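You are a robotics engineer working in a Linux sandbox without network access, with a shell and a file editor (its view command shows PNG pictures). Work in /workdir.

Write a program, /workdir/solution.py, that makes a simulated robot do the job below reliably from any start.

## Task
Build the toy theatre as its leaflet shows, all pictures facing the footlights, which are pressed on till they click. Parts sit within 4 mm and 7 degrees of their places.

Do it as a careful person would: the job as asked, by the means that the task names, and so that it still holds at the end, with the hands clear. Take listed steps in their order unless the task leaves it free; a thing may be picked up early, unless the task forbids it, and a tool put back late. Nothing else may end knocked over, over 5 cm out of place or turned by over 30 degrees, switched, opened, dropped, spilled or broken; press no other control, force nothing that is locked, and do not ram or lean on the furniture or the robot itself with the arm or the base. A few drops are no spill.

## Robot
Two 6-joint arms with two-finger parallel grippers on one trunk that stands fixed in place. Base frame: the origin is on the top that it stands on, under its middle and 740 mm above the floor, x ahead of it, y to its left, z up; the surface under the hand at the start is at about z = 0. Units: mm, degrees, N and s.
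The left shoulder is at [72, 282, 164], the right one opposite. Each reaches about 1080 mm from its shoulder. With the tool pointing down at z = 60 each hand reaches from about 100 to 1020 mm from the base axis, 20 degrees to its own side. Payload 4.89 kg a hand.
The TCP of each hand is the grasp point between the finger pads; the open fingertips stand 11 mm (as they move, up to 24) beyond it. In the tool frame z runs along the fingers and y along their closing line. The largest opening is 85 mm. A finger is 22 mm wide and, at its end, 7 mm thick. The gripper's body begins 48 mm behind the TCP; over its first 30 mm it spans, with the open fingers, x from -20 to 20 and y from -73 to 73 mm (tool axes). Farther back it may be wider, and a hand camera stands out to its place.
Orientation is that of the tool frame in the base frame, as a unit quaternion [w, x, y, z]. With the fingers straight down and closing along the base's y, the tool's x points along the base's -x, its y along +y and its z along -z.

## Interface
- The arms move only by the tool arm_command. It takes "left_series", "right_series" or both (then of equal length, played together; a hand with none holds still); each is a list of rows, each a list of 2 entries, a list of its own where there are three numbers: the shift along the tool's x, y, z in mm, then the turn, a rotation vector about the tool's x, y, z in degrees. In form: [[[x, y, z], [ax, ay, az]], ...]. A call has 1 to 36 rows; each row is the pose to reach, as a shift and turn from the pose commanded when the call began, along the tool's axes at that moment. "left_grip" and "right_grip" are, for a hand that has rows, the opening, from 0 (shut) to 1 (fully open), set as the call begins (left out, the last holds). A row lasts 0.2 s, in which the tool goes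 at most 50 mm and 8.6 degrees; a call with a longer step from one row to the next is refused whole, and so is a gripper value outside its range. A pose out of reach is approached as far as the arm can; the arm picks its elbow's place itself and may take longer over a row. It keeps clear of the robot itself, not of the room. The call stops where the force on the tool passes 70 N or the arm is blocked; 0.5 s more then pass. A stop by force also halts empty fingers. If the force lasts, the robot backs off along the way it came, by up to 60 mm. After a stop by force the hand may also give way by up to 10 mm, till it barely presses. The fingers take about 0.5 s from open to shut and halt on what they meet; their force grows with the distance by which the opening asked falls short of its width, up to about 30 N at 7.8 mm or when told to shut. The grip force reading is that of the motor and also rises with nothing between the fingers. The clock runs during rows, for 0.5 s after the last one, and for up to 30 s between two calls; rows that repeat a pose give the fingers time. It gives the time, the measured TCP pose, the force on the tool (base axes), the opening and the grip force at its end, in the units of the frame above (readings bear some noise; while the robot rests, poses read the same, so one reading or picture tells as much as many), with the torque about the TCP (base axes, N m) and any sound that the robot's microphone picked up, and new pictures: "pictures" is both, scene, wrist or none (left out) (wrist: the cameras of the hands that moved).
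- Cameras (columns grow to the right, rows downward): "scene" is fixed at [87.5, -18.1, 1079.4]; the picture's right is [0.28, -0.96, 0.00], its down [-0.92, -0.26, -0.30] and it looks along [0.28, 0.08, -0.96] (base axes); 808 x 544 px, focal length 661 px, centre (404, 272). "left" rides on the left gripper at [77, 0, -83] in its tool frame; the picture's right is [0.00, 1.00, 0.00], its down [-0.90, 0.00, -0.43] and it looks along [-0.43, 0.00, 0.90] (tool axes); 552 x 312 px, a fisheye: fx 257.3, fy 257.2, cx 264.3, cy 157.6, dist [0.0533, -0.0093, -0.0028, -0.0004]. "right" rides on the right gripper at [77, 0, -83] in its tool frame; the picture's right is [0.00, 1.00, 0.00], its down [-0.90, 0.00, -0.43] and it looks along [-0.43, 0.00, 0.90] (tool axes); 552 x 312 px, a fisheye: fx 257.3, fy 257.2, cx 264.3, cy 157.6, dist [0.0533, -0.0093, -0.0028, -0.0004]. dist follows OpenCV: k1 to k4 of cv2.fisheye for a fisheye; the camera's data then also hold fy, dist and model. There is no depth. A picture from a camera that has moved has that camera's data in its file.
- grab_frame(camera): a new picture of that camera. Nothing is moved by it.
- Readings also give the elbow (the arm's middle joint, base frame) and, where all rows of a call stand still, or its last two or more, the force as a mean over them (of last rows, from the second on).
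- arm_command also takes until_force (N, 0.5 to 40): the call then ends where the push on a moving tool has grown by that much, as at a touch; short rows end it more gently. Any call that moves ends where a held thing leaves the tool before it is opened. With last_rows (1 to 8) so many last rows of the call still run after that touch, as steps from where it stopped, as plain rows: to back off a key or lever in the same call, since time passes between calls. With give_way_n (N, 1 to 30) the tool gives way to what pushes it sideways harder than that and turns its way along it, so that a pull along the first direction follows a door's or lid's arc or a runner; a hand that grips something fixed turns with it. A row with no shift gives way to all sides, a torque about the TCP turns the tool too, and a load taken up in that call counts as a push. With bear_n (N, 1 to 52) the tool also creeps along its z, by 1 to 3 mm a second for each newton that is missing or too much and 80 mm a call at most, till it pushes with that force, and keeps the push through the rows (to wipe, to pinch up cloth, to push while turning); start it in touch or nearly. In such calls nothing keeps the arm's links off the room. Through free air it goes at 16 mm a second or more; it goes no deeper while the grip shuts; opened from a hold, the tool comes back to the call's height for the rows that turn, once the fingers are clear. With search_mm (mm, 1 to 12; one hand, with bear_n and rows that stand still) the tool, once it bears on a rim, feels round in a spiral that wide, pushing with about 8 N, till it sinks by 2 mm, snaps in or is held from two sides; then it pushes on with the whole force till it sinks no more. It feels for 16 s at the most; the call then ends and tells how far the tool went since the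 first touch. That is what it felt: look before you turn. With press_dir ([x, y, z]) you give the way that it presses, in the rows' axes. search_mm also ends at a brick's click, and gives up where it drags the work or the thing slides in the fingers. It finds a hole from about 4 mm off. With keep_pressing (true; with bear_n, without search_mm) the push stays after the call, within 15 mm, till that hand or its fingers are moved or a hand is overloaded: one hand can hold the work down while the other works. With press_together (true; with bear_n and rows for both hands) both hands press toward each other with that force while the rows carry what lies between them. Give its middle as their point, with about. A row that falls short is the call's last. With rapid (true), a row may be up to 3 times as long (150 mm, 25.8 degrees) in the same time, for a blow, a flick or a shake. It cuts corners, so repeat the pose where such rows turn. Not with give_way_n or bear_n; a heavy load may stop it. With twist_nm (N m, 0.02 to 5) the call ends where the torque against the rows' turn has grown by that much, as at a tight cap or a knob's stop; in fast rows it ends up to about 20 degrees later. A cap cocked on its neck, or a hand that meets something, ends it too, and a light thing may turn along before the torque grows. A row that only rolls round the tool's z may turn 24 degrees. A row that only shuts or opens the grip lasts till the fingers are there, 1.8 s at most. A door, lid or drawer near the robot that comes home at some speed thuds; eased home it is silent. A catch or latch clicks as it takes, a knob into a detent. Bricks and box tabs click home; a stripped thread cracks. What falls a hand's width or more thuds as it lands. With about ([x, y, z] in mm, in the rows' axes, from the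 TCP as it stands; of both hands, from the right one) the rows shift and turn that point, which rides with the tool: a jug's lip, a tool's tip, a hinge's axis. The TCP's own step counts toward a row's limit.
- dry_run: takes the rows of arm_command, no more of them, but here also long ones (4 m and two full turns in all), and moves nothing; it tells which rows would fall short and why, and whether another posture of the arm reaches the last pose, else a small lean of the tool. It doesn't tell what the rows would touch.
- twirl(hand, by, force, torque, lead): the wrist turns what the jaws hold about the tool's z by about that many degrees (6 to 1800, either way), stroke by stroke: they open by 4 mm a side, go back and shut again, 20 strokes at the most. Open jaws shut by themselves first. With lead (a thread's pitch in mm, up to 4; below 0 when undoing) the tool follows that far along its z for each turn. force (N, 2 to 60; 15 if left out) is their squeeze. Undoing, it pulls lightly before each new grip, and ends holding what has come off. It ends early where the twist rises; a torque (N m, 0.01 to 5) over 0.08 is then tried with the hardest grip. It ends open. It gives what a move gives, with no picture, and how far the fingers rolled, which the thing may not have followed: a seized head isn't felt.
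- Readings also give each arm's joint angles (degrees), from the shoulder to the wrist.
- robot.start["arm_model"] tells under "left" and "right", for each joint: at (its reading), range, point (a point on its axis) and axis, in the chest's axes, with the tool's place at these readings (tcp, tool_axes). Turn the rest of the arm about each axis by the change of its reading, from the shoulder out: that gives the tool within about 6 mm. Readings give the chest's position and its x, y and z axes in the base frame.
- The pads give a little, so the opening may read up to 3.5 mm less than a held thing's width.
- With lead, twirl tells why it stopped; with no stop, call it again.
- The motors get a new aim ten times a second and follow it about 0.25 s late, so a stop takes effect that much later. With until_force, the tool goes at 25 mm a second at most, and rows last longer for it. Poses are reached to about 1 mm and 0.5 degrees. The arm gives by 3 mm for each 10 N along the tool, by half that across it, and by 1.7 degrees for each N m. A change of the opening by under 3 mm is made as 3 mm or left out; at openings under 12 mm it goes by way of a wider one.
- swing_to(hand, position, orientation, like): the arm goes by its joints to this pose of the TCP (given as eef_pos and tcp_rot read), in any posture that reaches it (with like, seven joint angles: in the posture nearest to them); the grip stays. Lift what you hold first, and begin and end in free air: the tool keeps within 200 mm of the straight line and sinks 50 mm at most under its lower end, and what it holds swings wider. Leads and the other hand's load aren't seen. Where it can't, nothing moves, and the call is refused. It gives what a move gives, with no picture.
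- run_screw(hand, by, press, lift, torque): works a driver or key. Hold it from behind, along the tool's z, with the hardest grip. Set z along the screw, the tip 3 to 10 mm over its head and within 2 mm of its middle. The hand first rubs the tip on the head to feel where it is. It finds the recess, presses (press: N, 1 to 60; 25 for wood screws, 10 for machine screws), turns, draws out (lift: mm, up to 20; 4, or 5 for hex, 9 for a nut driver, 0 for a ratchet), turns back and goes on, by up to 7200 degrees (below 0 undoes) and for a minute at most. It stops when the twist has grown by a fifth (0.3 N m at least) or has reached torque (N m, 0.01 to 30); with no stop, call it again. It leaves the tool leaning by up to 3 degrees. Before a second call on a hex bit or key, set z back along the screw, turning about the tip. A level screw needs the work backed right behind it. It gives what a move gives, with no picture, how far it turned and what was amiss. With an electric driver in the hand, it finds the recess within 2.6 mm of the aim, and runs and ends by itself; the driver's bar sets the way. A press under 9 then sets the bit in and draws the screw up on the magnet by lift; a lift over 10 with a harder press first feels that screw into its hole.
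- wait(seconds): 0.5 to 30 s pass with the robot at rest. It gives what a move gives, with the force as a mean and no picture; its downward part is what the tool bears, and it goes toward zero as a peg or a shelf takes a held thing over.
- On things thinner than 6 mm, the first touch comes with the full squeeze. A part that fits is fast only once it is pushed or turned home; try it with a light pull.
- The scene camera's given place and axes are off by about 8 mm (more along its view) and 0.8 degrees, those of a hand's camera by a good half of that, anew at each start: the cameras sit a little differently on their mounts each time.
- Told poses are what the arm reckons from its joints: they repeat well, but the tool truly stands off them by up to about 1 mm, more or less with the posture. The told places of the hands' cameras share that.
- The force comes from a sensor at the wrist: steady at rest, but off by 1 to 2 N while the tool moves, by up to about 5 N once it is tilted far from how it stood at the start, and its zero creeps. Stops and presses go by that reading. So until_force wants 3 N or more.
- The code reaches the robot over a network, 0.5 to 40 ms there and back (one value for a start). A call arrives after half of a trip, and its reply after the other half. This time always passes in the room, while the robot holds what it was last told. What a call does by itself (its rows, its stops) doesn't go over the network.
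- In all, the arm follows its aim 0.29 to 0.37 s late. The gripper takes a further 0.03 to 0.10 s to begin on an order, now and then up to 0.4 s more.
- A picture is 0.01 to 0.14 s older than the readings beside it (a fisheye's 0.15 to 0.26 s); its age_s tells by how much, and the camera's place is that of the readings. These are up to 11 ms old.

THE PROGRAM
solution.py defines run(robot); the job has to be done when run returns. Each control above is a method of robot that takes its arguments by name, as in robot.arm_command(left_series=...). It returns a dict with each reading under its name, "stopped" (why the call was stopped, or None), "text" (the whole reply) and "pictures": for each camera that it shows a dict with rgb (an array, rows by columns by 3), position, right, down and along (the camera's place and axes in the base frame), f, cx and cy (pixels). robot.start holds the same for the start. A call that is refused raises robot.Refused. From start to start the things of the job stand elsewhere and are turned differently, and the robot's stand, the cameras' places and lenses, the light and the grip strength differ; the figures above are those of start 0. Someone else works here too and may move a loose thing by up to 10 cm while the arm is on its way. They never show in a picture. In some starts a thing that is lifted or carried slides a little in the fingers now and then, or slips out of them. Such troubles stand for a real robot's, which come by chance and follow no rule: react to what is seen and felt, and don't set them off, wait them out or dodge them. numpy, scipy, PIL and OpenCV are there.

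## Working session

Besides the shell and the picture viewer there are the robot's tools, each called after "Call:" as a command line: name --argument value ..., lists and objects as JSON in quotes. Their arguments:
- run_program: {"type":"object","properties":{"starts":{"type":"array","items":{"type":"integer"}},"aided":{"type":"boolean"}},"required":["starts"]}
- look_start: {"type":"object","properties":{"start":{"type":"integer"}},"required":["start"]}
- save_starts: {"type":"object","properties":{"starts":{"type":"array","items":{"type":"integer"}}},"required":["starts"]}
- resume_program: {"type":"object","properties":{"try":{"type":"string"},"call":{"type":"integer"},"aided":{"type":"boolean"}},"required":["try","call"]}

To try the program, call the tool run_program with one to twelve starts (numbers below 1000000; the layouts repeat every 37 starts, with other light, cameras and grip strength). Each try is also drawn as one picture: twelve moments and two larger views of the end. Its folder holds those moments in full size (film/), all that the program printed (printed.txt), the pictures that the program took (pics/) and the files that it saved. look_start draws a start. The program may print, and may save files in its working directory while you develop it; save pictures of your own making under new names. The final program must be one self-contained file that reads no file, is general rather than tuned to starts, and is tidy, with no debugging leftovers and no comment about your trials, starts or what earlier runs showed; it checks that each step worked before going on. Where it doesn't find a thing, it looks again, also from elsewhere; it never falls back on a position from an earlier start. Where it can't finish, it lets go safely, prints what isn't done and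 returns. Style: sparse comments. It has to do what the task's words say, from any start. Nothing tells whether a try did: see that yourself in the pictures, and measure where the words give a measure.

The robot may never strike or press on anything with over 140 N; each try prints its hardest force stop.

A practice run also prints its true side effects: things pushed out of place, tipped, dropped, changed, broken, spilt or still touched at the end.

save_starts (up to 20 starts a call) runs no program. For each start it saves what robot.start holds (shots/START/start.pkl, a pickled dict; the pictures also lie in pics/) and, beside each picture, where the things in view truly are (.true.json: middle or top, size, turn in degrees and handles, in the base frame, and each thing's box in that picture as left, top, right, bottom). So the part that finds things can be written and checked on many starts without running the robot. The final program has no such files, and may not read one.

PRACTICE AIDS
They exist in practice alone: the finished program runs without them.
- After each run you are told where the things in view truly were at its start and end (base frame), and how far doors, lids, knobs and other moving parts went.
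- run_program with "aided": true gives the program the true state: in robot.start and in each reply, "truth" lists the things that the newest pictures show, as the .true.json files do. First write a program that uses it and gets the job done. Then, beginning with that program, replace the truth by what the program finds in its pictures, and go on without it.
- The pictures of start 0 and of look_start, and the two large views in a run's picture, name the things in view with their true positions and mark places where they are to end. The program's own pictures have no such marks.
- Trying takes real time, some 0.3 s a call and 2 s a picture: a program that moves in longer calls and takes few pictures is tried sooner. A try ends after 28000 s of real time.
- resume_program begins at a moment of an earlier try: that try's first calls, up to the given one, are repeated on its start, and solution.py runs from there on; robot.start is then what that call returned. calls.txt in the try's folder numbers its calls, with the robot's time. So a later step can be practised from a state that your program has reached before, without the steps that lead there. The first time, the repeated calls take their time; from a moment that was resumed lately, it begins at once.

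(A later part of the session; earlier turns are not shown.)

```bash
cd /workdir; cat src/k_job.py
```

```text
# ---------------------------------------------------------------- the job

SPOTS = [("stage", (-8, 15, DECK)), ("panels", (0, -60, BLOCK)), ("panels", (70, -60, BLOCK)), ("panels", (60, 80, BOARD)),
         ("panels", (-20, 80, BOARD)), ("figures", (-65, 70, BOARD)), ("figures", (-65, -40, BOARD))]


class Step:
    """One part of the leaflet: its seat on the stage, how deep it goes in, and where beside that its rim can be felt."""

    def __init__(self, name, part, seat, depth, beside, opening):
        self.name, self.part, self.seat, self.depth, self.beside, self.opening = name, part, shift(seat), depth, beside, opening


def leaflet_steps():
    flats = ["waves", "whale", "boat", "houses", "lighthouse", "hills", "clock tower", "fir tree", "sky"]
    top = SEAT + PILLAR_TOP
    return ([Step(f"footlight {i + 1}", FOOTLIGHT, (*p, DECK), STUD, (0, 5.5), 26) for i, p in enumerate(STUDS)]
            + [Step(name, FLATS[name], (*FLATS[name].slot, SEAT), DECK - SEAT, (3.5, 0), 14) for name in flats]
            + [Step(f"pillar {i + 1}", PILLAR, (*p, SEAT), DECK - SEAT, (5, 0), 32) for i, p in enumerate(SOCKETS)]
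            + [Step("header", HEADER, (SOCKETS[0][0], 0, top), PEG_TOP - PILLAR_TOP, (0, 8), 16)]
            + [Step(f"finial {i + 1}", FINIAL, (*p, top + BEAM), PEG_TOP - PILLAR_TOP - BEAM, (0, 6), 26) for i, p in enumerate(SOCKETS)])


class Job:
    def __init__(self, robot):
        self.rig = Rig(robot)
        self.desk = Desk(self.rig)
        self.hands = (self.rig.left, self.rig.right)
        self.todo = leaflet_steps()
        self.troubles = (Blocked, robot.Refused)
        self.near, self.lean = None, None

    def build(self):
        self.desk.survey()
        while self.todo:
            self.do(self.todo[0])
            print(f"{self.todo.pop(0).name}: in place")

    def do(self, step):
        self.near = apply(self.desk.poses["figures" if step.part is HEADER else "panels"], (-100, 0, 0))
        failures = 0
        for _ in range(30):
            hand = next((hand for hand in self.hands if hand.load), None)
            try:
                if hand is None:
                    self.fetch(step)
                elif self.lean is not None:
                    self.set_aside(hand, step.part, self.lean)
                else:
                    return self.insert(hand, step)
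            except self.troubles as trouble:
                print(f"{step.name}: {trouble}")
                failures += 1
                if failures > 5:
                    raise
                if isinstance(trouble, Lost):
                    self.near = trouble.where
                self.back_off()
        raise Blocked("it will not stand upright")

    def go(self, hand, goal, **options):
        if not self.desk.go(hand, goal, **options):
            raise Blocked(f"the {hand.name} hand finds no clear way")

    def back_off(self):
        for hand in self.hands:
            if hand.T[2, 3] < 220:
                hand.aim = hand.T
                hand.line(shift(0, 0, 45) @ hand.aim, step=15, until_force=20)

    def fetch(self, step):
        self.lean = None
        if step.part is HEADER:
            self.fetch_header(step)
        elif step.part in (FOOTLIGHT, FINIAL):
            self.fetch_knob(step.part)
        else:
            self.fetch_from_rack(step)

    def take(self, hand, name, T, G, boxes, widths):
        """Go down to the grasp G on the part at T, shut the fingers and lift it."""
        opening = hand.width
        hand.reach(shift(0, 0, hand.aim[2, 3] - G[2, 3]) @ G)
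        if hand.line(G, step=5, until_force=8):
            raise Blocked("the fingers meet something on the way down")
        hand.reach(G)
        hand.grip(0)
        if not widths[0] < hand.width < widths[1]:
            hand.grip(opening)
            raise Blocked("the fingers do not close on it")
        off = untwist(inv(G) @ hand.T) * (1, 0, 1, 0, 1, 0)
        hand.held = inv(G @ twist(off)) @ T
        # The second set of boxes leaves room for the part to slide down.
        hand.load = moved(hand.held, boxes) + moved(inv(G) @ shift(0, 0, -10) @ T, boxes)
        self.desk.remove(name)
        hand.line(shift(0, 0, 36) @ hand.aim, step=9)

    def fetch_from_rack(self, step):
        desk, part = self.desk, step.part
        if step.name not in desk.poses:
            raise Blocked("it is no longer in its rack")
        rack = desk.under[step.name]
        hand = self.rig.left if rack == "panels" else self.rig.right
        (y, z), widths = ((0, 80), (15, 21)) if part is PILLAR else (part.grasp, (1.5, 5))
        G = down((0, y, z + 24), -90 if hand is self.rig.left else 90)
        desk.park(self.rig.other(hand))
        for _ in range(3):
            T = desk.poses[step.name]
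            self.go(hand, shift(0, 0, part.height - z + 20) @ T @ G, then=[T @ G], grip=step.opening + 2, look=True)
            if desk.check(hand, rack):
                T = desk.poses[step.name]
                return self.take(hand, step.name, T, T @ G, part.boxes, widths)
        raise Blocked("its rack does not stay put")

    def fetch_header(self, step):
        desk = self.desk
        T, name = desk.find(HEADER, self.near)
        self.near, first = T[:3, 3], desk.hand_for(T[:3, 3])
        for hand in (first, self.rig.other(first)):
            desk.park(self.rig.other(hand))
            gaps = desk.gauge(hand, 18, [name])
            for y, lean, yaw in itertools.product((0, 25, -25), (0, 12, -12, 24, -24), (-90, 90)):
                G = down((0, y, 11 + abs(lean) / 5), yaw, lean) @ shift(0, 0, -24)
                view = (all(desk.fits(hand, place @ G, gaps, 1, 4) for place in (T, desk.poses["stage"] @ step.seat))
                        and desk.look(hand, shift(0, 0, 55) @ T @ G, then=[T @ G], grip=18))
                if view:
                    T, share = refine([view], T, HEADER.rows, desk.solids(), (2, 2, 1), (4, 2.5, 2))
                    if share < 0.45:
                        raise Blocked("it is not where it was")
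                    return self.take(hand, name, T, T @ G, HEADER.boxes, (2.5, 6.5))
        raise Blocked("no hand can take it where it lies")

    def knob_plans(self, solid, T, name):
        """The grasps that have room: hand, place for the other hand, tool pose, opening and lean for setting the part down."""
        desk = self.desk
        first = desk.hand_for(T[:3, 3])
        for grasps in (knob_grasps, rough_grasps):
            options = grasps(solid, T)
            for hand in (first, self.rig.other(first)):
                other = self.rig.other(hand)
                for park in PARKS[other.name]:
                    gauge = functools.cache(lambda opening: desk.gauge(hand, opening + 2, [name], other=other.ik(park)))
                    plans = ((hand, park, G, opening, lean) for _, G, opening, lean in options
                             if all(desk.fits(hand, shift(0, 0, z) @ G, gauge(opening), 0.5, 6) for z in (0, 30))
                             and (lean is None or next(self.release_poses(hand, solid, inv(G) @ T, lean, [name]), None) is not None))
                    yield from itertools.islice(plans, 30)

    def release_poses(self, hand, part, held, lean, without=()):
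        """Where the hand can set the part down with this lean, at open spots."""
        desk = self.desk
        gaps = desk.gauge(hand, OPEN + 6, without, load=[])
        for base, spot in SPOTS:
            p = apply(desk.poses[base], spot)
            if distance(p + 12 * Z[None], desk.boxes([base, *without]))[0] < 35 or not desk.fits(hand, down(p + 26 * Z), gaps, 1, 20):
                continue
            goals = []
            for yaw in range(0, 360, 30):
                R = down((0, 0, 0), yaw, lean)
                P = skin(moved(R @ held, part.boxes), 500) if isinstance(part, Flat) else apply(R @ held, part.points)
                G = shift(p - np.r_[P.mean(0)[:2], P[:, 2].min()]) @ R
                if desk.fits(hand, G, gaps, 0.2, 10):
                    q = hand.ik(G)
                    goals.append((min(gaps(q)[1], 40) + 30 * math.sin(math.radians(q[4])) - abs(q[5]) / 20, G))
            yield from (G for _, G in sorted(goals, key=lambda goal: -goal[0])[:3])

    def fetch_knob(self, solid):
        """Take a footlight or finial; if it cannot be fitted with that grasp, `lean` tells how to set it down better."""
        desk = self.desk
        T, name = desk.find(solid, self.near)
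        self.near = T[:3, 3]
        for hand, park, G, opening, self.lean in self.knob_plans(solid, T, name):
            desk.park(self.rig.other(hand), park)
            view = desk.look(hand, shift(0, 0, 30) @ G, then=[G], grip=opening)
            if view:
                break
        else:
            raise Blocked("no hand can take it where it lies")
        seen_at, _ = refine([view], T, solid.rows, desk.solids(), (1, 1), (3, 2), lambda x, y: inv(T) @ shift(x, y, 0) @ T)
        if agreement([view], solid, seen_at, desk.solids()) < 0.3:
            raise Blocked("it is not where it was")
        self.take(hand, name, seen_at, seen_at @ inv(T) @ G, solid.boxes, (12, opening - 3))
        if self.lean is None:
            hand.held[:3, :3] = (DOWN @ turn(Z, 90 if hand is self.rig.left else -90))[:3, :3]

    def set_aside(self, hand, part, lean):
        """Take the held part to an open spot, lower it till it touches, and let go."""
        for G in self.release_poses(hand, part, hand.held, lean):
            if self.desk.go(hand, shift(0, 0, 16) @ G, then=[G]):
                break
        hand.line(shift(0, 0, -hand.aim[2, 3]) @ hand.aim, step=2, until_force=3)
        T, hand.load = hand.T @ hand.held, []
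        hand.grip(hand.width + 16)
        hand.line(shift(0, 0, 45) @ hand.aim, step=15)
        if part in self.desk.leads:
            self.near = T[:3, 3]
            self.desk.lead(part, 1.1, shift(apply(T, (0, 0, part.height / 2)) - part.height / 2 * Z))

    def insert(self, hand, step):
        """Bring the held part home, feeling for its hole, and let go once it is seated."""
        desk, depth, snaps = self.desk, step.depth, self.rig.snaps

        def at(z, x=0.0, y=0.0):
            return desk.poses["stage"] @ step.seat @ shift(x, y, z) @ inv(hand.held)

        def height():
            return (inv(desk.poses["stage"] @ step.seat) @ hand.T @ hand.held)[2, 3]

        def push(force, row=2.0):
            hand.line(shift(0, 0, -height() - 2 - force / 2) @ hand.aim, step=row, until_force=force)

        def seated():
            return self.rig.snaps > snaps if step.part is FOOTLIGHT else -3 < height() < 1.3

        for attempt in range(4):
            for _ in range(3):
                self.go(hand, at(depth + 17), then=[at(0)], look=True)
                if desk.check(hand, "stage"):
                    break
            if attempt:
                hand.reach(at(depth + 15, *step.beside))
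                push(3)
                hand.held = hand.held @ shift(0, 0, depth - height())
                hand.line(at(depth + 4, *step.beside))
            hand.reach(at(depth + (4 if attempt else 15)))
            push(5)
            if not seated():
                push(10, 1.5)
            if not seated() and height() > depth - 2:
                hand.play([hand.aim] * 2, bear_n=8, search_mm=3 + attempt, press_dir=(-hand.aim[2, :3]).round(3).tolist())
            if not seated() or step.part is FOOTLIGHT:
                push(28 if step.part is FOOTLIGHT and not seated() else 12, 1.5)
            if seated():
                break
            hand.line(shift(0, 0, depth + 17 - height()) @ hand.aim, step=6)
        else:
            self.lean = 0 if step.part in (FOOTLIGHT, FINIAL) else None
            raise Blocked("it does not go home")
        hand.load = []
        hand.grip(step.opening)
        clear = desk.poses["stage"] @ step.seat @ shift(0, 0, step.part.height + 45)
        hand.line(shift(0, 0, clear[2, 3] - hand.aim[2, 3]) @ hand.aim, step=15)
        desk.put(step.name, desk.poses["stage"] @ step.seat, step.part.boxes, "stage")

    def finish(self):
        """Let go of what is still held and take both hands away."""
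        for hand in self.hands:
            try:
                if hand.load:
                    self.set_aside(hand, self.todo[0].part, 0)
                self.desk.park(hand)
            except self.troubles as trouble:
                print(f"{hand.name} hand: {trouble}")


def run(robot):
    job = Job(robot)
    try:
        job.build()
        print("The theatre is built.")
    except job.troubles as trouble:
        print(f"Stopped: {trouble}. Not done: {', '.join(step.name for step in job.todo)}.")
    job.finish()
```

```bash
cd /workdir; cat src/c_fit.py src/e_room.py src/f_see.py
```

```text
# ---------------------------------------------------------------- boxes and edges

def box(lo, hi, T=None):
    """A box as its middle's pose and its half sizes."""
    lo, hi = np.array(lo, float), np.array(hi, float)
    middle = shift((lo + hi) / 2)
    return (middle if T is None else T @ middle), np.abs(hi - lo) / 2


def moved(T, boxes):
    return [(T @ B, half) for B, half in boxes]


def hidden(origin, P, boxes, grow=0.0):
    """Which points have one of the boxes between them and the origin."""
    out = np.zeros(len(P), bool)
    for B, half in boxes:
        o = (origin - B[:3, 3]) @ B[:3, :3]
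        d = (P - origin) @ B[:3, :3]
        d[np.abs(d) < 1e-9] = 1e-9
        a, b = (-half - grow - o) / d, (half + grow - o) / d
        near, far = np.minimum(a, b).max(1), np.maximum(a, b).min(1)
        out |= (near < far) & (near > 0) & (near < 1)
    return out


def distance(P, boxes):
    """Signed distance of each point from the nearest box."""
    out = np.full(len(P), 1e4)
    for B, half in boxes:
        d = np.abs((P - B[:3, 3]) @ B[:3, :3]) - half
        out = np.minimum(out, np.linalg.norm(np.maximum(d, 0), axis=1) + np.minimum(d.max(1), 0))
    return out


def tip_z(width):
    """How far the fingertips stand beyond the TCP."""
    return math.sqrt(57.5 ** 2 - (width / 2 - 5.7) ** 2) - 33.0


def gripper_boxes(width, camera=True):
    t, w = tip_z(width), width / 2
    out = [box((-38, -38, -142), (38, 38, -78)), box((-20, -62, -90), (20, 62, -55))]
    for s in (1, -1):
        out += [box((-11, s * w, t - 38), (11, s * (w + 7.5), t)),
                box((-9, s * w, t - 38), (9, s * (w + 12), t - 8)),
                box((-20, s * (w + 1), t - 62), (20, s * (w + 15), t - 38)),
                box((-14, s * (w + 1), t - 62), (14, s * (w + 32), t - 42)),
                box((-20, s * 4, -70), (20, s * (w + 28), t - 56))]
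    if camera:
        out.append(box((30, -24, -122), (104, 24, -68)))
    return out


def edges(corners, spacing=2.5, closed=True, margin=1.2, sign=0):
    """Rows of point, tangent and sign along a polygon; sign 1 says that the right-hand side is the darker."""
    corners = np.asarray(corners, float)
    rows = []
    for a, b in zip(corners, np.roll(corners, -1, 0) if closed else corners[1:]):
        length = norm(b - a)
        if length > 2 * margin:
            n = max(1, round((length - 2 * margin) / spacing))
            s = margin + (np.arange(n) + 0.5) * (length - 2 * margin) / n
            rows += [np.r_[a + k * (b - a) / length, (b - a) / length, sign] for k in s]
    return np.array(rows)


def rectangle(x, y, dx, dy, z):
    return [(x - dx, y - dy, z), (x + dx, y - dy, z), (x + dx, y + dy, z), (x - dx, y + dy, z)]


def in_picture(view, uv, border=3):
    return ((uv[:, 0] > border) & (uv[:, 0] < view.w - 1 - border) & (uv[:, 1] > border) & (uv[:, 1] < view.h - 1 - border)
            & (np.linalg.norm((uv - view.c) / view.f, axis=1) < 1.0))


def seen(view, P, blockers=(), grow=1.5):
    """Which points the picture shows."""
    origin = view.T[:3, 3]
    return in_picture(view, view.project(P)) & ~hidden(origin, P, view.blockers, 2.5) & ~hidden(origin, P, blockers, grow)


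def trace(view, camera, T, rows, reach):
    """The picture's edge nearest to each model edge: its pixel, its normal and its strength."""
    P = apply(T, rows[:, :3])
    uv = view.project(P, camera)
    along = unit(view.project(P + 0.5 * rows[:, 3:6] @ T[:3, :3].T, camera) - uv)
    normal = np.column_stack([-along[:, 1], along[:, 0]])
    s = np.arange(-reach - 1.5, reach + 1.51, 0.5)
    grid = uv[:, None] + s[None, :, None] * normal[:, None]
    profile = sum(view.sample(grid + k * along[:, None]) for k in (-1.0, 0.0, 1.0)) / 3
    change = profile[:, 3:] - profile[:, :-3]
    s = (s[3:] + s[:-3]) / 2
    level = profile.mean((1, 2))[:, None] + 25
    signed = -change.mean(2) * rows[:, 6:7] * math.sqrt(3)
    power = np.where(rows[:, 6:7] == 0, np.linalg.norm(change, axis=2), signed) / level
    mid = power[:, 1:-1]
    peak = (mid >= power[:, :-2]) & (mid >= power[:, 2:]) & (mid > 0)
    score = np.where(peak, np.minimum(mid, 0.6) * np.exp(-0.5 * (s[1:-1] / (0.7 * reach)) ** 2), -1)
    k, i = score.argmax(1) + 1, np.arange(len(uv))
    a, b, c = power[i, k - 1], power[i, k], power[i, k + 1]
    offset = s[k] + 0.5 * np.clip(0.5 * (a - c) / np.minimum(a - 2 * b + c, -1e-9), -1, 1)
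    return uv + offset[:, None] * normal, normal, np.where(score.max(1) > 0, b, 0.0)


def fit_edges(scene, sigma, reaches=(8, 4, 2.5, 2), x=None):
    """Fit the parameters of scene(x) -> [(view, camera pose, thing's pose, edge rows)].

    Returns them with the share of edge points that the pictures confirm."""
    sigma = np.asarray(sigma, float)
    x = np.zeros(len(sigma)) if x is None else np.array(x, float)
    share = 0.0
    for reach in reaches:
        found = [trace(*item, reach) if len(item[3]) else None for item in scene(x)]
        if all(f is None for f in found):
            break
        strength = np.concatenate([f[2] for f in found if f is not None])
        weight = np.clip((strength - 0.04) / 0.15, 0, 1)

        def misses(x):
            return np.concatenate([((view.project(apply(T, rows[:, :3]), camera) - f[0]) * f[1]).sum(1)
                                   for (view, camera, T, rows), f in zip(scene(x), found) if f is not None])

        for _ in range(3):
            r = misses(x)
            J = np.column_stack([(misses(x + d) - r) / 0.01 for d in 0.01 * np.eye(len(x))])
            w = weight / (1 + (r / (0.2 * reach)) ** 2) ** 1.5 / 0.6 ** 2
            x = x - np.linalg.solve(J.T @ (J * w[:, None]) + np.diag(sigma ** -2), J.T @ (w * r) + x / sigma ** 2)
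        share = float(np.mean((np.abs(misses(x)) < 1.0) & (strength > 0.07)))
    return x, share


# ---------------------------------------------------------------- keeping clear

POST = [box((-52, -52, 0), (52, 52, 45)), box((-70, -32, 0), (42, 32, 130)), box((-90, -28, 0), (18, 28, 1100))]
CAMERA = pose(np.column_stack([[0, 1, 0], [-0.9026, 0, -0.4305], [-0.4305, 0, 0.9026]]), (77, 0, -83))


def skin(boxes, spacing):
    """Points spread over the faces of the boxes."""
    out = [np.zeros((0, 3))]
    for B, half in boxes:
        P = np.stack(np.meshgrid(*[np.linspace(-h, h, math.ceil(2 * h / spacing) + 1) for h in half]), -1).reshape(-1, 3)
        out.append(apply(B, P[(np.abs(P) > half - 1e-6).any(1)]))
    return np.vstack(out)


def gripper_skin(width, known={}):
    """Points on the fingers and on the rest of the gripper."""
    width = round(width)
    if width not in known:
        boxes = gripper_boxes(width)
        tips = [boxes[i] for i in (2, 3, 7, 8)]
        rest = [b for i, b in enumerate(boxes) if i not in (2, 3, 7, 8)]
        P = skin(rest, 12.0)
        known[width] = skin(tips, 4.0), P[distance(P, rest) > -1]
    return known[width]


def beads(ends):
    """Spheres along the links: middles, radii and link numbers."""
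    counts = (4, 4, 12, 4, 12, 5, 4, 4)
    link = np.repeat(np.arange(8), counts)
    s = np.concatenate([np.linspace(0, 1, n) for n in counts])[:, None]
    return ends[link, 0] * (1 - s) + ends[link, 1] * s, RADII[link], link


def apart(P, r, Q, s):
    return float((np.sqrt(np.maximum((P * P).sum(1)[:, None] + (Q * Q).sum(1) - 2 * P @ Q.T, 0)) - s - np.reshape(r, (-1, 1))).min())


def looking_at(target, azimuth, elevation, reach):
    """Tool pose whose camera has the target in its middle."""
    R = down((0, 0, 0), azimuth, elevation - 64.5)
    C = R @ CAMERA
    return shift(np.asarray(target, float) - C[:3, 2] * reach - C[:3, 3]) @ R


class Room:
    """What stands where, and ways between it."""

    def __init__(self, rig):
        self.rig = rig
        self.things = {"post": POST}
        self.travel = 290.0

    def boxes(self, without=()):
        return [b for name, boxes in self.things.items() if name not in without for b in boxes]

    def gauge(self, hand, width=None, without=(), load=None, other=None):
        """A function of the joint angles: the gaps left by the fingers with their load, and by all else."""
        boxes = self.boxes(without)
        tips, body = gripper_skin(hand.width if width is None else width)
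        tips = np.vstack([tips, skin(hand.load if load is None else load, 4.0)])
        span = np.linalg.norm(np.vstack([tips, body]), axis=1).max() + 40
        middles, sizes = np.array([B[:3, 3] for B, _ in boxes]), np.array([norm(half) for _, half in boxes])
        mate = self.rig.other(hand)
        if other is not False:
            T, ends = mate.frames(mate.q if other is None else other)
            mate_middles, mate_radii, _ = beads(ends)
            mate_boxes = moved(T, gripper_boxes(mate.width) + mate.load)

        def gaps(q):
            T, ends = hand.frames(q)
            near = [b for b, k in zip(boxes, np.linalg.norm(middles - T[:3, 3], axis=1) - sizes < span) if k]
            P, Q = apply(T, tips), apply(T, body)
            C, r, link = beads(ends)
            far, own, Q3 = link >= 3, link <= 2, np.vstack([Q[::3], P[::12]])
            fine = min(distance(P, near).min(), P[:, 2].min())
            coarse = min(distance(Q, near).min() + 6, Q[:, 2].min() + 6, (distance(C[link >= 2], boxes) - r[link >= 2]).min(),
                         (C[far, 2] - r[far]).min(), apart(Q3, 0, C[link <= 4], r[link <= 4]) - 13,
                         apart(C[link >= 5], r[link >= 5], C[own], r[own]) - 13)
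            if other is not False:
                coarse = min(coarse, apart(C, r, mate_middles, mate_radii) - 10, apart(Q3, 0, mate_middles, mate_radii) - 10,
                             (distance(C[far], mate_boxes) - r[far]).min() - 5, distance(Q3, mate_boxes).min() - 5)
            return fine, coarse

        return gaps

    def fits(self, hand, T, gaps, fine=15.0, coarse=15.0):
        q = hand.ik(T)
        return q is not None and all(np.greater_equal(gaps(q), (fine, coarse)))

    def ways(self, hand, goal, width=None):
        """Clear ways to the goal as lists of poses, the lowest first."""
        start = hand.aim
        gaps = self.gauge(hand, max(hand.width, width or 0))
        ends = [hand.ik(start), hand.ik(goal)]
        if ends[0] is None:
            ends[0] = hand.q
        if ends[1] is None:
            return
        least = [np.minimum(gaps(q), 14.0) - 1.5 for q in ends]

        def raised(T, z, inward):
            away = unit((T[:3, 3] - hand.base) * (1, 1, 0))
            return shift(max(0, z - T[2, 3]) * Z + inward * away) @ T

        def clear(way):
            for T in reversed(way):
                q = hand.ik(T)
                need = np.full(2, 12.5)
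                for end, low in zip((start, goal), least):
                    if norm((T[:3, 3] - end[:3, 3])[:2]) < 12 or norm(T[:3, 3] - end[:3, 3]) < 50:
                        need = np.minimum(need, low)
                if q is None or any(gaps(q) < need):
                    return False
            return True

        middle = [None, down((380, math.copysign(230, hand.base[1]), 300)), down((430, math.copysign(400, hand.base[1]), 300))]
        floor = 45 + skin(hand.load, 500)[:, 2].max() if hand.load else self.travel
        lowest = min(start[2, 3], goal[2, 3])
        heights = {max(z, lowest, floor * (norm((goal - start)[:2, 3]) > 30)) for z in (0, 100, 130, 160, 200, 240, 290, 340)}
        for via, out, z in itertools.product(middle, (0, 60), sorted(heights)):
            stops = [raised(start, z, out), *([] if via is None else [via]), raised(goal, z, out)]
            joints = [hand.ik(T) for T in stops]
            if any(q is None for q in joints):
                continue
            way = between(start, stops[0], 22) + [T for a, b in zip(joints, joints[1:]) for T in swing(hand, a, b)]
            way += between(stops[-1], goal, 22)
            if clear(way):
                yield thinned(start, way)

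    def allowed(self, hand, way):
        """Whether the robot itself takes this way to its end."""
        picked = [way[i] for i in np.unique(np.linspace(0, len(way) - 1, min(len(way), 36)).round().astype(int))]
        rows, last = [], np.zeros(3)
        for T in picked:
            step = untwist(inv(hand.aim) @ T)
            last = min(step[3:], step[3:] - 360 * unit(step[3:]), key=lambda r: norm(r - last))
            rows.append([step[:3].round(2).tolist(), last.round(2).tolist()])
        try:
            reply = self.rig.call("dry_run", **{f"{hand.name}_series": rows})
        except self.rig.robot.Refused:
            return True
        return "fall short" not in reply["text"]

    def go(self, hand, goal, then=(), **options):
        """Move to the goal by a clear way; `then` are poses that must be in reach from there."""
        for way in itertools.islice(self.ways(hand, goal, options.get("grip")), 3):
            if self.allowed(hand, way + list(then)):
                stopped = hand.play(way, **options)
                if stopped or norm(hand.T[:3, 3] - goal[:3, 3]) > 8:
                    raise Blocked(f"the {hand.name} hand was stopped on its way: {stopped}")
                hand.unloaded = hand.force
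                return True
        return False


def swing(hand, a, b):
    """Poses along an even change of the joint angles, without the first."""
    n = 1
    while True:
        way = [hand.fk(a + (b - a) * i / n) for i in range(n + 1)]
        steps = np.array([untwist(inv(A) @ B) for A, B in zip(way, way[1:])])
        excess = max(np.linalg.norm(steps[:, :3], axis=1).max() / 22, np.linalg.norm(steps[:, 3:], axis=1).max() / 3.9)
        if excess <= 1:
            return way[1:]
        n = max(n + 1, math.ceil(n * excess))


def thinned(start, way):
    """Drop the poses that lie in line with their neighbours, as far as a row's length allows."""
    out = [start]
    for T, after in zip(way, way[1:]):
        step, part = untwist(inv(out[-1]) @ after), untwist(inv(out[-1]) @ T)
        bend = norm(np.cross(part[:3], unit(step[:3])))
        if norm(step[:3]) > 45 or norm(step[3:]) > 7.9 or bend > 2:
            out.append(T)
    return out[1:] + [way[-1]]


# ---------------------------------------------------------------- measuring

BOARD_ROWS = edges(rectangle(0, 0, 140, 160, BOARD), 4.0, sign=1)


def refine(views, T, rows, blockers=(), sigma=(3, 3, 2), reaches=(7, 4, 2.5, 2), move=flat):
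    """Fit a thing's pose; `rows` are its edges, or a function of view and pose that gives them."""
    def shown(view):
        own = rows(view, T) if callable(rows) else rows
        return own[seen(view, apply(T, own[:, :3]), blockers)] if len(own) else own

    visible = [(view, view.T, shown(view)) for view in views]
    if sum(len(own) for _, _, own in visible) < 12:
        return T, 0.0
    x, share = fit_edges(lambda x: [(view, C, T @ move(*x), own) for view, C, own in visible], sigma, reaches)
    return T @ move(*x), share


def settle(views, T, rows, blockers=(), **options):
    """Like refine, from a rough pose."""
    best = (T, 0.0)
    for guess in [(0, 0, 0), (0, 0, 4), (0, 0, -4), (8, 0, 0), (-8, 0, 0), (0, 8, 0), (0, -8, 0), (0, 0, 8), (0, 0, -8)]:
        found = refine(views, T @ flat(*guess), rows, blockers, (8, 8, 4), (10, 7, 4, 2.5))[0]
        best = max(best, refine(views, found, rows, blockers, **options), key=lambda fit: fit[1])
        if best[1] > 0.85:
            break
    return best


def calibrate(views, stage, blockers):
    """Fit a hand camera's mount together with the stage's pose."""
    mount = views[0].mount
    visible = [STAGE_ROWS[seen(view, apply(stage, STAGE_ROWS[:, :3]), blockers)] for view in views]
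    x, share = fit_edges(lambda x: [(view, view.told @ twist(x[:6]), stage @ flat(*x[6:]), rows) for view, rows in zip(views, visible)],
                         [5, 5, 5, 0.7, 0.7, 0.7, 5, 5, 2], (14, 10, 7, 4, 2.5, 2, 2), np.r_[mount, 0, 0, 0])
    return x[:6], stage @ flat(*x[6:]), share
```

```bash
cd /workdir; cat src/h_desk.py src/i_grasp.py
```

```text
# ---------------------------------------------------------------- the desk

LEAFLET = [box((0, -210, -3), (297, 210, 0), turn(Y, -55)), box((15, -210, 0), (180, 210, 20)), box((60, -210, 0), (180, 210, 80))]
BASES = {"stage": ("stage", DECK, (98, 112), STAGE_ROWS, STAGE_BOXES),
         **{name: ("board", BOARD, (140, 160), BOARD_ROWS, boxes) for name, boxes in RACK_BOXES.items()}}
OVERVIEWS = {"right": [((330, -170, 300), 25), ((470, -270, 330), 12)],
             "left": [((470, 430, 330), 15), ((360, 520, 300), 32), ((370, 330, 290), 40), ((330, 130, 300), 32), ((470, 130, 330), 20)]}
PARKS = {"left": [down((420, 380, 300)), down((380, 560, 330)), down((250, 740, 330), 60), down((-20, 800, 330), 90)],
         "right": [down((400, -280, 300))]}


class Desk(Room):
    """The room as the hand cameras find it."""

    def __init__(self, rig):
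        super().__init__(rig)
        self.poses, self.shapes, self.under = {}, {}, {}
        self.leads = {FOOTLIGHT: [], FINIAL: [], HEADER: []}
        self.count = itertools.count()

    def put(self, name, T, boxes=None, on=None):
        """Note where a thing is; what stands on it goes along."""
        for rider in [other for other, base in self.under.items() if base == name]:
            self.put(rider, T @ inv(self.poses[name]) @ self.poses[rider], on=name)
        self.shapes[name] = boxes or self.shapes[name]
        self.poses[name], self.things[name], self.under[name] = T, moved(T, self.shapes[name]), on

    def remove(self, name):
        for table in (self.things, self.poses, self.under):
            table.pop(name, None)
        for leads in self.leads.values():
            leads[:] = [lead for lead in leads if lead[2] != name]

    def supports(self):
        return self.things["stage"][:1] + self.things["panels"] + self.things["figures"]

    def solids(self, without=()):
        """The boxes that block a view."""
        return self.boxes([*without, "walls", *(name for name in self.things if name.startswith("loose"))])

    def park(self, hand, goal=None):
        goal = PARKS[hand.name][0] if goal is None else goal
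        if norm(hand.T[:3, 3] - goal[:3, 3]) > 10 and not self.go(hand, goal):
            raise Blocked(f"the {hand.name} hand finds no way aside")

    def look(self, hand, goal, **options):
        """The hand's view from there, or None if it has no way there."""
        return hand.view() if self.go(hand, goal, look=True, **options) else None

    def survey(self):
        """Find the stage, the racks and the leaflet, calibrate both cameras on the stage and note the loose parts."""
        hands = (self.rig.right, self.rig.left)
        for hand in hands:
            p = hand.T[:3, 3]
            hand.line(down((min(p[0], 480), p[1], 330)))
        views = []
        for yaw in (0, 20):
            for hand in hands:
                own = [self.look(hand, down(p, yaw, lean)) for p, lean in OVERVIEWS[hand.name]]
                own = [view for view in own if view]
                balance(own)
                views += own
                self.park(hand)
            if self.lay_out(views):
                break
        else:
            raise Blocked("the stage and the racks are not found")
        self.travel = 150.0
        for hand in hands:
            self.calibrate(hand, [view for view in views if view.mount is hand.mount])
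        for name in RACK_BOXES:
            self.put(name, settle(views, self.poses[name], BOARD_ROWS, self.solids([name]))[0])
        self.notice(views)

    def lay_out(self, views):
        yaws = range(-30, 31, 3)
        stage, score = match(shade_plan(views, "stage", DECK), (98, 112), (112, 126), yaws)
        boards = shade_plan(views, "board", BOARD)
        first, _ = match(boards, (140, 160), (156, 176), yaws)
        second, other = match(blank(boards, first, (140, 160)), (140, 160), (156, 176), yaws)
        paper = cv2.morphologyEx(shade_plan(views, "paper", 0), cv2.MORPH_CLOSE, np.ones((51, 51), np.uint8))
        leaflet, third = match(paper, (30, 214), (44, 240), range(-12, 13, 2), ahead=14)
        if min(score, other, third) < 0.4:
            return False
        for name, T in zip(BASES, [stage] + sorted((first, second), key=lambda T: -T[1, 3])):
            self.put(name, settle(views, T, BASES[name][3])[0], BASES[name][4])
        for part in FLATS.values():
            self.put(part.name, self.poses[part.rack] @ shift(*part.stored, BOARD), part.boxes, part.rack)
        for i, stored in enumerate(PILLARS_STORED):
            self.put(f"pillar {i + 1}", self.poses["figures"] @ shift(*stored, BOARD), PILLAR.boxes, "figures")
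        self.put("leaflet", leaflet @ shift(-30, 0, 0), LEAFLET)
        back, right = self.poses["leaflet"][0, 3] + 172, self.poses["figures"][1, 3] - 325
        self.things["walls"] = [box((back, -1200, 0), (back + 300, 1200, 1200)), box((-900, right - 300, 0), (back, right, 1200))]
        return True

    def calibrate(self, hand, views):
        side = math.copysign(1, hand.base[1])
        for _ in range(3):
            middle = apply(self.poses["stage"], (0, 0, DECK))
            for azimuth, elevation, reach in ((90, 64, 180), (0, 70, 220), (-90, 64, 170), (-170, 70, 190)):
                goals = [looking_at(middle, side * azimuth * k, elevation + up, reach + 4 * up) for k in (1, 0.7) for up in (0, 10)]
                views = views + list(itertools.islice(filter(None, (self.look(hand, goal) for goal in goals)), 1))
            mount, stage, share = calibrate(views, self.poses["stage"], self.solids(["stage"]))
            if share > 0.8:
                hand.mount[:] = mount
                self.put("stage", stage)
                return self.park(hand)
            self.relocate(hand, "stage")
            views = []
        raise Blocked(f"the {hand.name} camera does not make out the stage")

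    def check(self, hand, name):
        """Fit the stage or a rack to the hand's view; False if it had to be searched for."""
        T, share = refine([hand.view()], self.poses[name], BASES[name][3], self.solids([name]), reaches=(5, 3, 2, 2))
        if share < 0.6:
            self.relocate(hand, name)
            return False
        self.put(name, T)
        return True

    def relocate(self, hand, name):
        """Find the stage or a rack anew near its last place."""
        shade, z, half, rows, _ = BASES[name]
        old, views = self.poses[name], []
        hand.line(shift(0, 0, max(0, 270 - hand.aim[2, 3])) @ hand.aim)
        for azimuth in (0, 40, -40, 90, -90):
            view = self.look(hand, looking_at(old[:3, 3], azimuth, 78, 400))
            if view:
                views.append(view)
                plan = shade_plan(views, shade, z)
                for other in set(RACK_BOXES) - {name}:
                    plan = blank(plan, self.poses[other], (140, 160))
                T, _ = match(plan, half, np.add(half, 15), yaw_of(old) + np.arange(-45, 46, 3))
                T, share = settle(views, T, rows)
                if share > 0.6:
                    return self.put(name, T)
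        raise Blocked(f"the {name} cannot be found again")

    def notice(self, views, solids=(FOOTLIGHT, FINIAL, HEADER)):
        """Note where these views suggest loose parts."""
        floor = floor_at(PLAN, self.supports())
        known = self.solids(BASES) + self.things["walls"] + self.things["stage"][1:]
        P = np.dstack([PLAN, floor + 6]).reshape(-1, 3)
        free = np.minimum(distance(P, known), distance(P, self.things["leaflet"]) - 6).reshape(floor.shape)
        for solid in solids:
            if solid is HEADER:
                if "header" in self.things:
                    continue
                plan = shade_plan(views, "red", 15, self.solids(BASES))
                T, score = match(np.where(free > 6, plan, np.float32(-1)), (12, 110), (28, 126), range(0, 180, 4))
                found = [(score + 0.1, T)] if score > 0.1 else []
            else:
                plan = knob_plan(views, solid, floor + solid.height / 2 + 1, self.solids()) * (free > 8)
                found = [(plan[k], shift(*PLAN[k], floor[k])) for k in peaks(plan, 0.12)]
            for score, T in found:
                self.lead(solid, score, T)

    def lead(self, solid, score, T):
        """Keep a place where a part may be, unless a close look there has shown none. Returns its name."""
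        same = [lead for lead in self.leads[solid] if norm((lead[1] - T)[:2, 3]) < 14]
        if same and (same[0][0] < 0 or same[0][0] > score) and score < 1:
            return same[0][2]
        for lead in same:
            self.remove(lead[2])
        name = f"loose {solid.name} {next(self.count)}"
        self.leads[solid].append((score, T, name))
        if score > 0.33:
            self.put(name, T, solid.boxes)
        return name

    def find(self, solid, near):
        """Pose and name of a loose part, from close views; the desk is searched outward from `near` if need be."""
        sweep = self.sweep(near)
        least = 0.33
        while True:
            score, T, name = max(self.leads[solid], key=lambda lead: lead[0], default=(0, None, None))
            if score < least:
                view = next(sweep, None)
                if view:
                    self.notice([view], [solid])
                    least = max(0.2, least - 0.015)
                elif least > 0.12:
                    least = 0.12
                else:
                    self.leads[solid].clear()
                    raise Blocked(f"no loose {solid.name} is found")
                continue
            found, views = self.inspect_header(T) if solid is HEADER else self.inspect_knob(solid, T)
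            self.remove(name)
            if found is not None:
                return found, self.lead(solid, 1.0, found)
            self.leads[solid].append((-1.0, T, name))
            if views:
                self.notice(views, [solid])

    def hand_for(self, p):
        """The hand on that side, with the other one parked."""
        hand = self.rig.left if p[1] > self.poses["stage"][1, 3] - 110 else self.rig.right
        self.park(self.rig.other(hand))
        return hand

    def sweep(self, near):
        """Views of the whole desk, first from above and then aslant, the nearest to a point first."""
        back, middle = self.poses["leaflet"][0, 3], self.poses["stage"][1, 3]
        spots = [np.array([x, middle + y, 0]) for x in np.linspace(150, back + 70, 3) for y in range(-450, 451, 225)]
        spots = [np.r_[near[:2], 0]] + sorted(spots, key=lambda p: norm(p[:2] - near[:2]) + 300 * (abs(p[1] - near[1]) > 340))
        for elevations, azimuths in (((75, 60), (0, -45, 45, -90, 90, 180)), ((45, 58), (-90, 90, 180, -135, 135, 45, -45))):
            for p in spots:
                hand = self.hand_for(p)
                gaps = self.gauge(hand)
                goals = [looking_at(p, azimuth, elevation, 310) for elevation in elevations for azimuth in azimuths]
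                views = (self.look(hand, goal) for goal in goals if self.fits(hand, goal, gaps))
                yield from itertools.islice(filter(None, views), 1)

    def close_views(self, p, azimuths, ranges):
        """Views of a point, each from a new side."""
        hand, taken = self.hand_for(p), []
        gaps, solids = self.gauge(hand), self.solids()
        for elevation, reach in ranges:
            for azimuth in azimuths:
                goal = looking_at(p, azimuth, elevation, reach)
                if (all(abs(wrap(azimuth - other)) > 44 for other in taken) and self.fits(hand, goal, gaps)
                        and not hidden((goal @ CAMERA)[:3, 3], p + 3 * Z[None], solids)[0]):
                    view = self.look(hand, goal)
                    if view:
                        taken.append(azimuth)
                        yield view

    def inspect_knob(self, solid, guess):
        p = guess[:3, 3].copy()
        p[2] = floor_at(p, self.supports()) + solid.height / 2
        views, best = [], None
        for view in self.close_views(p, (0, -90, 90, 180, -45, 45, -135, 135), ((55, 160), (65, 190), (42, 190), (45, 240), (70, 260))):
            views.append(view)
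            if len(views) > 1:
                T, fit, lead = fit_knob(views, solid, p, self.supports(), self.solids())
                best = T if fit > 0.55 else None
                if fit < 0.4 or (fit > 0.7 and lead > 0.2) or len(views) == 4:
                    break
        if best is not None:
            tilt = angle(best[:3, 2], Z)
            rest = min((0, 88 if solid is FINIAL else 90, 180), key=lambda a: abs(a - tilt))
            if abs(rest - tilt) < 12:
                half = shift(0, 0, solid.height / 2)
                best = shift((best @ half)[:3, 3]) @ turn(Z, math.degrees(math.atan2(best[1, 2], best[0, 2]))) @ turn(Y, rest) @ inv(half)
        return best, views

    def inspect_header(self, guess):
        """The header's pose with its painted side at -x."""
        guess = flat(*guess[:2, 3], yaw_of(guess))
        azimuths = yaw_of(guess) + np.array([0, 180, 45, -135, -45, 135, 90, -90])
        views = []
        for view in self.close_views(guess[:3, 3] + 20 * Z, azimuths, ((58, 200), (70, 240), (45, 260))):
            views.append(view)
            if len(views) > 1:
                T, share = self.fit_header(views, guess)
                side = painted_side(views, T, self.solids())
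                if share > 0.6 and abs(side) > 0.3:
                    return T @ turn(Z, 0 if side > 0 else 180), views
                if len(views) == 4 or share < 0.3:
                    break
        return None, views

    def fit_header(self, views, guess):
        best = (guess, 0.0)
        for offset in ((0, 0, 0), (0, 10, 0), (0, -10, 0), (0, 0, 5), (0, 0, -5), (7, 0, 0), (-7, 0, 0), (0, 20, 0), (0, -20, 0)):
            T = guess @ flat(*offset)
            for reaches in ((10, 7, 4), (4, 2.5)):
                T, _ = refine(views, laid(T, self.supports()), HEADER.rows, self.solids(), (6, 6, 3), reaches)
            found = refine(views, laid(T, self.supports()), HEADER.rows, self.solids(), (2, 2, 1, 1, 1, 1), (3, 2, 2), lambda *x: twist(x))
            best = max(best, found, key=lambda fit: fit[1])
            if best[1] > 0.8:
                break
        return best


def laid(T, supports):
    """The header's pose when it rests there on what lies under it."""
    T = flat(*T[:2, 3], yaw_of(T))
    s = np.linspace(-110, 110, 111)
    floor = np.max([floor_at(apply(T, np.column_stack([x + 0 * s, s, 0 * s])), supports) for x in (-3, 3)], 0)
    z, slope = min(((floor - k * s).max() + abs(k), k) for k in np.linspace(-0.25, 0.25, 251))
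    return T @ shift(0, 0, z) @ turn(X, math.degrees(math.atan(slope)))


def painted_side(views, T, blockers):
    """Toward 1 if the crest's painted face is at -x of this pose, toward -1 if it is at +x."""
    votes = []
    for view in views:
        eye = unit(apply(inv(T), view.T[:3, 3]))
        P = apply(T, [(math.copysign(2, eye[0]), y, z) for y in range(-42, 43, 4) for z in (23, 26, 29)])
        P = P[seen(view, P, blockers)]
        if abs(eye[0]) > 0.25 and len(P) > 20:
            votes.append(-math.copysign(1, eye[0]) * np.clip((np.median(view.colours(P)[0]) - 0.55) / 0.2, -1, 1))
    return float(np.mean(votes)) if votes else 0.0


# ---------------------------------------------------------------- taking footlights and finials

OPEN = 28.0
SAFE_TILT = {FOOTLIGHT: 28, FINIAL: 12}


def pinch(solid, T, yaw, lean, tip_over=0.0):
    """Tool pose on the part's waist, and by how much the pads cover that.

    The pads stay off the floor, also once the hand has tipped the part over by that angle."""
    R = down((0, 0, 0), yaw, lean)
    x, y, z = R[:3, :3].T
    P = apply(T, solid.points)
    waist = np.vstack([apply(T, np.outer(solid.waist, Z)) + k * np.cross(y, T[:3, 2]) for k in (-2, 2)])
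    across = np.arange(-10, 10.1, 0.5)
    tips = waist.mean(0) + np.outer(across, x)
    tips += np.outer(np.min([(tips @ up - 11 * abs(up @ x) - (P @ up).min() - 1.3) / -(up @ z)
                             for up in (Z, apply(turn(y, -tip_over), Z))], 0), z)
    offsets = tips[:, None] - waist
    cover = np.minimum(np.minimum(11 - np.abs(offsets @ x), offsets @ z), 4).mean(1) - 0.02 * np.abs(across)
    return shift(tips[cover.argmax()] - tip_z(16) * z) @ R, float(cover.max())


def knob_grasps(solid, T):
    """Ways to take the part by its waist: cost, tool pose, opening, and the lean for setting it down (None: fit it at once)."""
    axis, tilt = T[:3, 2], angle(T[:3, 2], Z)
    heading = math.degrees(math.atan2(axis[1], axis[0]))
    yaws = (heading, heading + 180) if 5 < tilt < 175 else range(0, 360, 15)
    options = []
    for yaw, lean in itertools.product(yaws, (0, -10, 10, -20, 20, -30, 30, 45, 60)):
        if tilt < 1 and lean == 0:
            G = pinch(solid, T, yaw, 0)[0]
            options += [(abs(x) / 4 - 5, G @ shift(x, 0, 0), OPEN, None) for x in (0, -4, 4)]
            continue
        signed = math.degrees(math.atan2(axis @ turn(Z, yaw)[:3, 0], axis[2]))
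        choices = []
        for release in {lean, *range(-30, 66, 5)}:
            after = abs(wrap(signed + release - lean))
            if after <= SAFE_TILT[solid]:
                cost = 2 * after / SAFE_TILT[solid]
            elif tilt > 110 and 75 < after < 102:
                cost = 10 + abs(after - 90) / 10
            else:
                continue
            G, cover = pinch(solid, T, yaw, lean, release - lean)
            if cover > 1.2:
                choices.append((cost + 1.5 * (4 - cover) + (abs(lean) + abs(release)) / 60, G, OPEN, release))
        options += sorted(choices, key=lambda option: option[0])[:2]
    return sorted(options, key=lambda option: option[0])


def rough_grasps(solid, T):
    """Ways to take the part from any side, only to move it into the open."""
    P = apply(T, solid.points)
    middle, floor = apply(T, (0, 0, solid.height / 2)), P[:, 2].min()
    options = []
    for yaw, lean, x, room in itertools.product(range(0, 360, 15), (0, 15, -15, 30, 45, 60), (0, -4, 4, -7, 7), (11, 6)):
        R = down((0, 0, 0), yaw, lean)
        span, askew = np.ptp(P @ R[:3, 1]), abs(T[:3, 2] @ R[:3, 1])
        tip = middle + x * R[:3, 0]
        tip += R[:3, 2] * (tip[2] - 11 * abs(R[2, 0]) - floor - 1.3) / -R[2, 2]
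        if (tip - middle) @ R[:3, 2] > 2.5 and not (solid is FINIAL and 0.55 < askew < 0.95):
            cost = abs(lean) / 30 + abs(x) / 3 + 4 * min(askew, 0.3 + math.sqrt(1.001 - askew ** 2)) + (11 - room) / 3
            options.append((cost, shift(tip - tip_z(span) * R[:3, 2]) @ R, round(span + room), lean))
    return sorted(options, key=lambda option: option[0])
```

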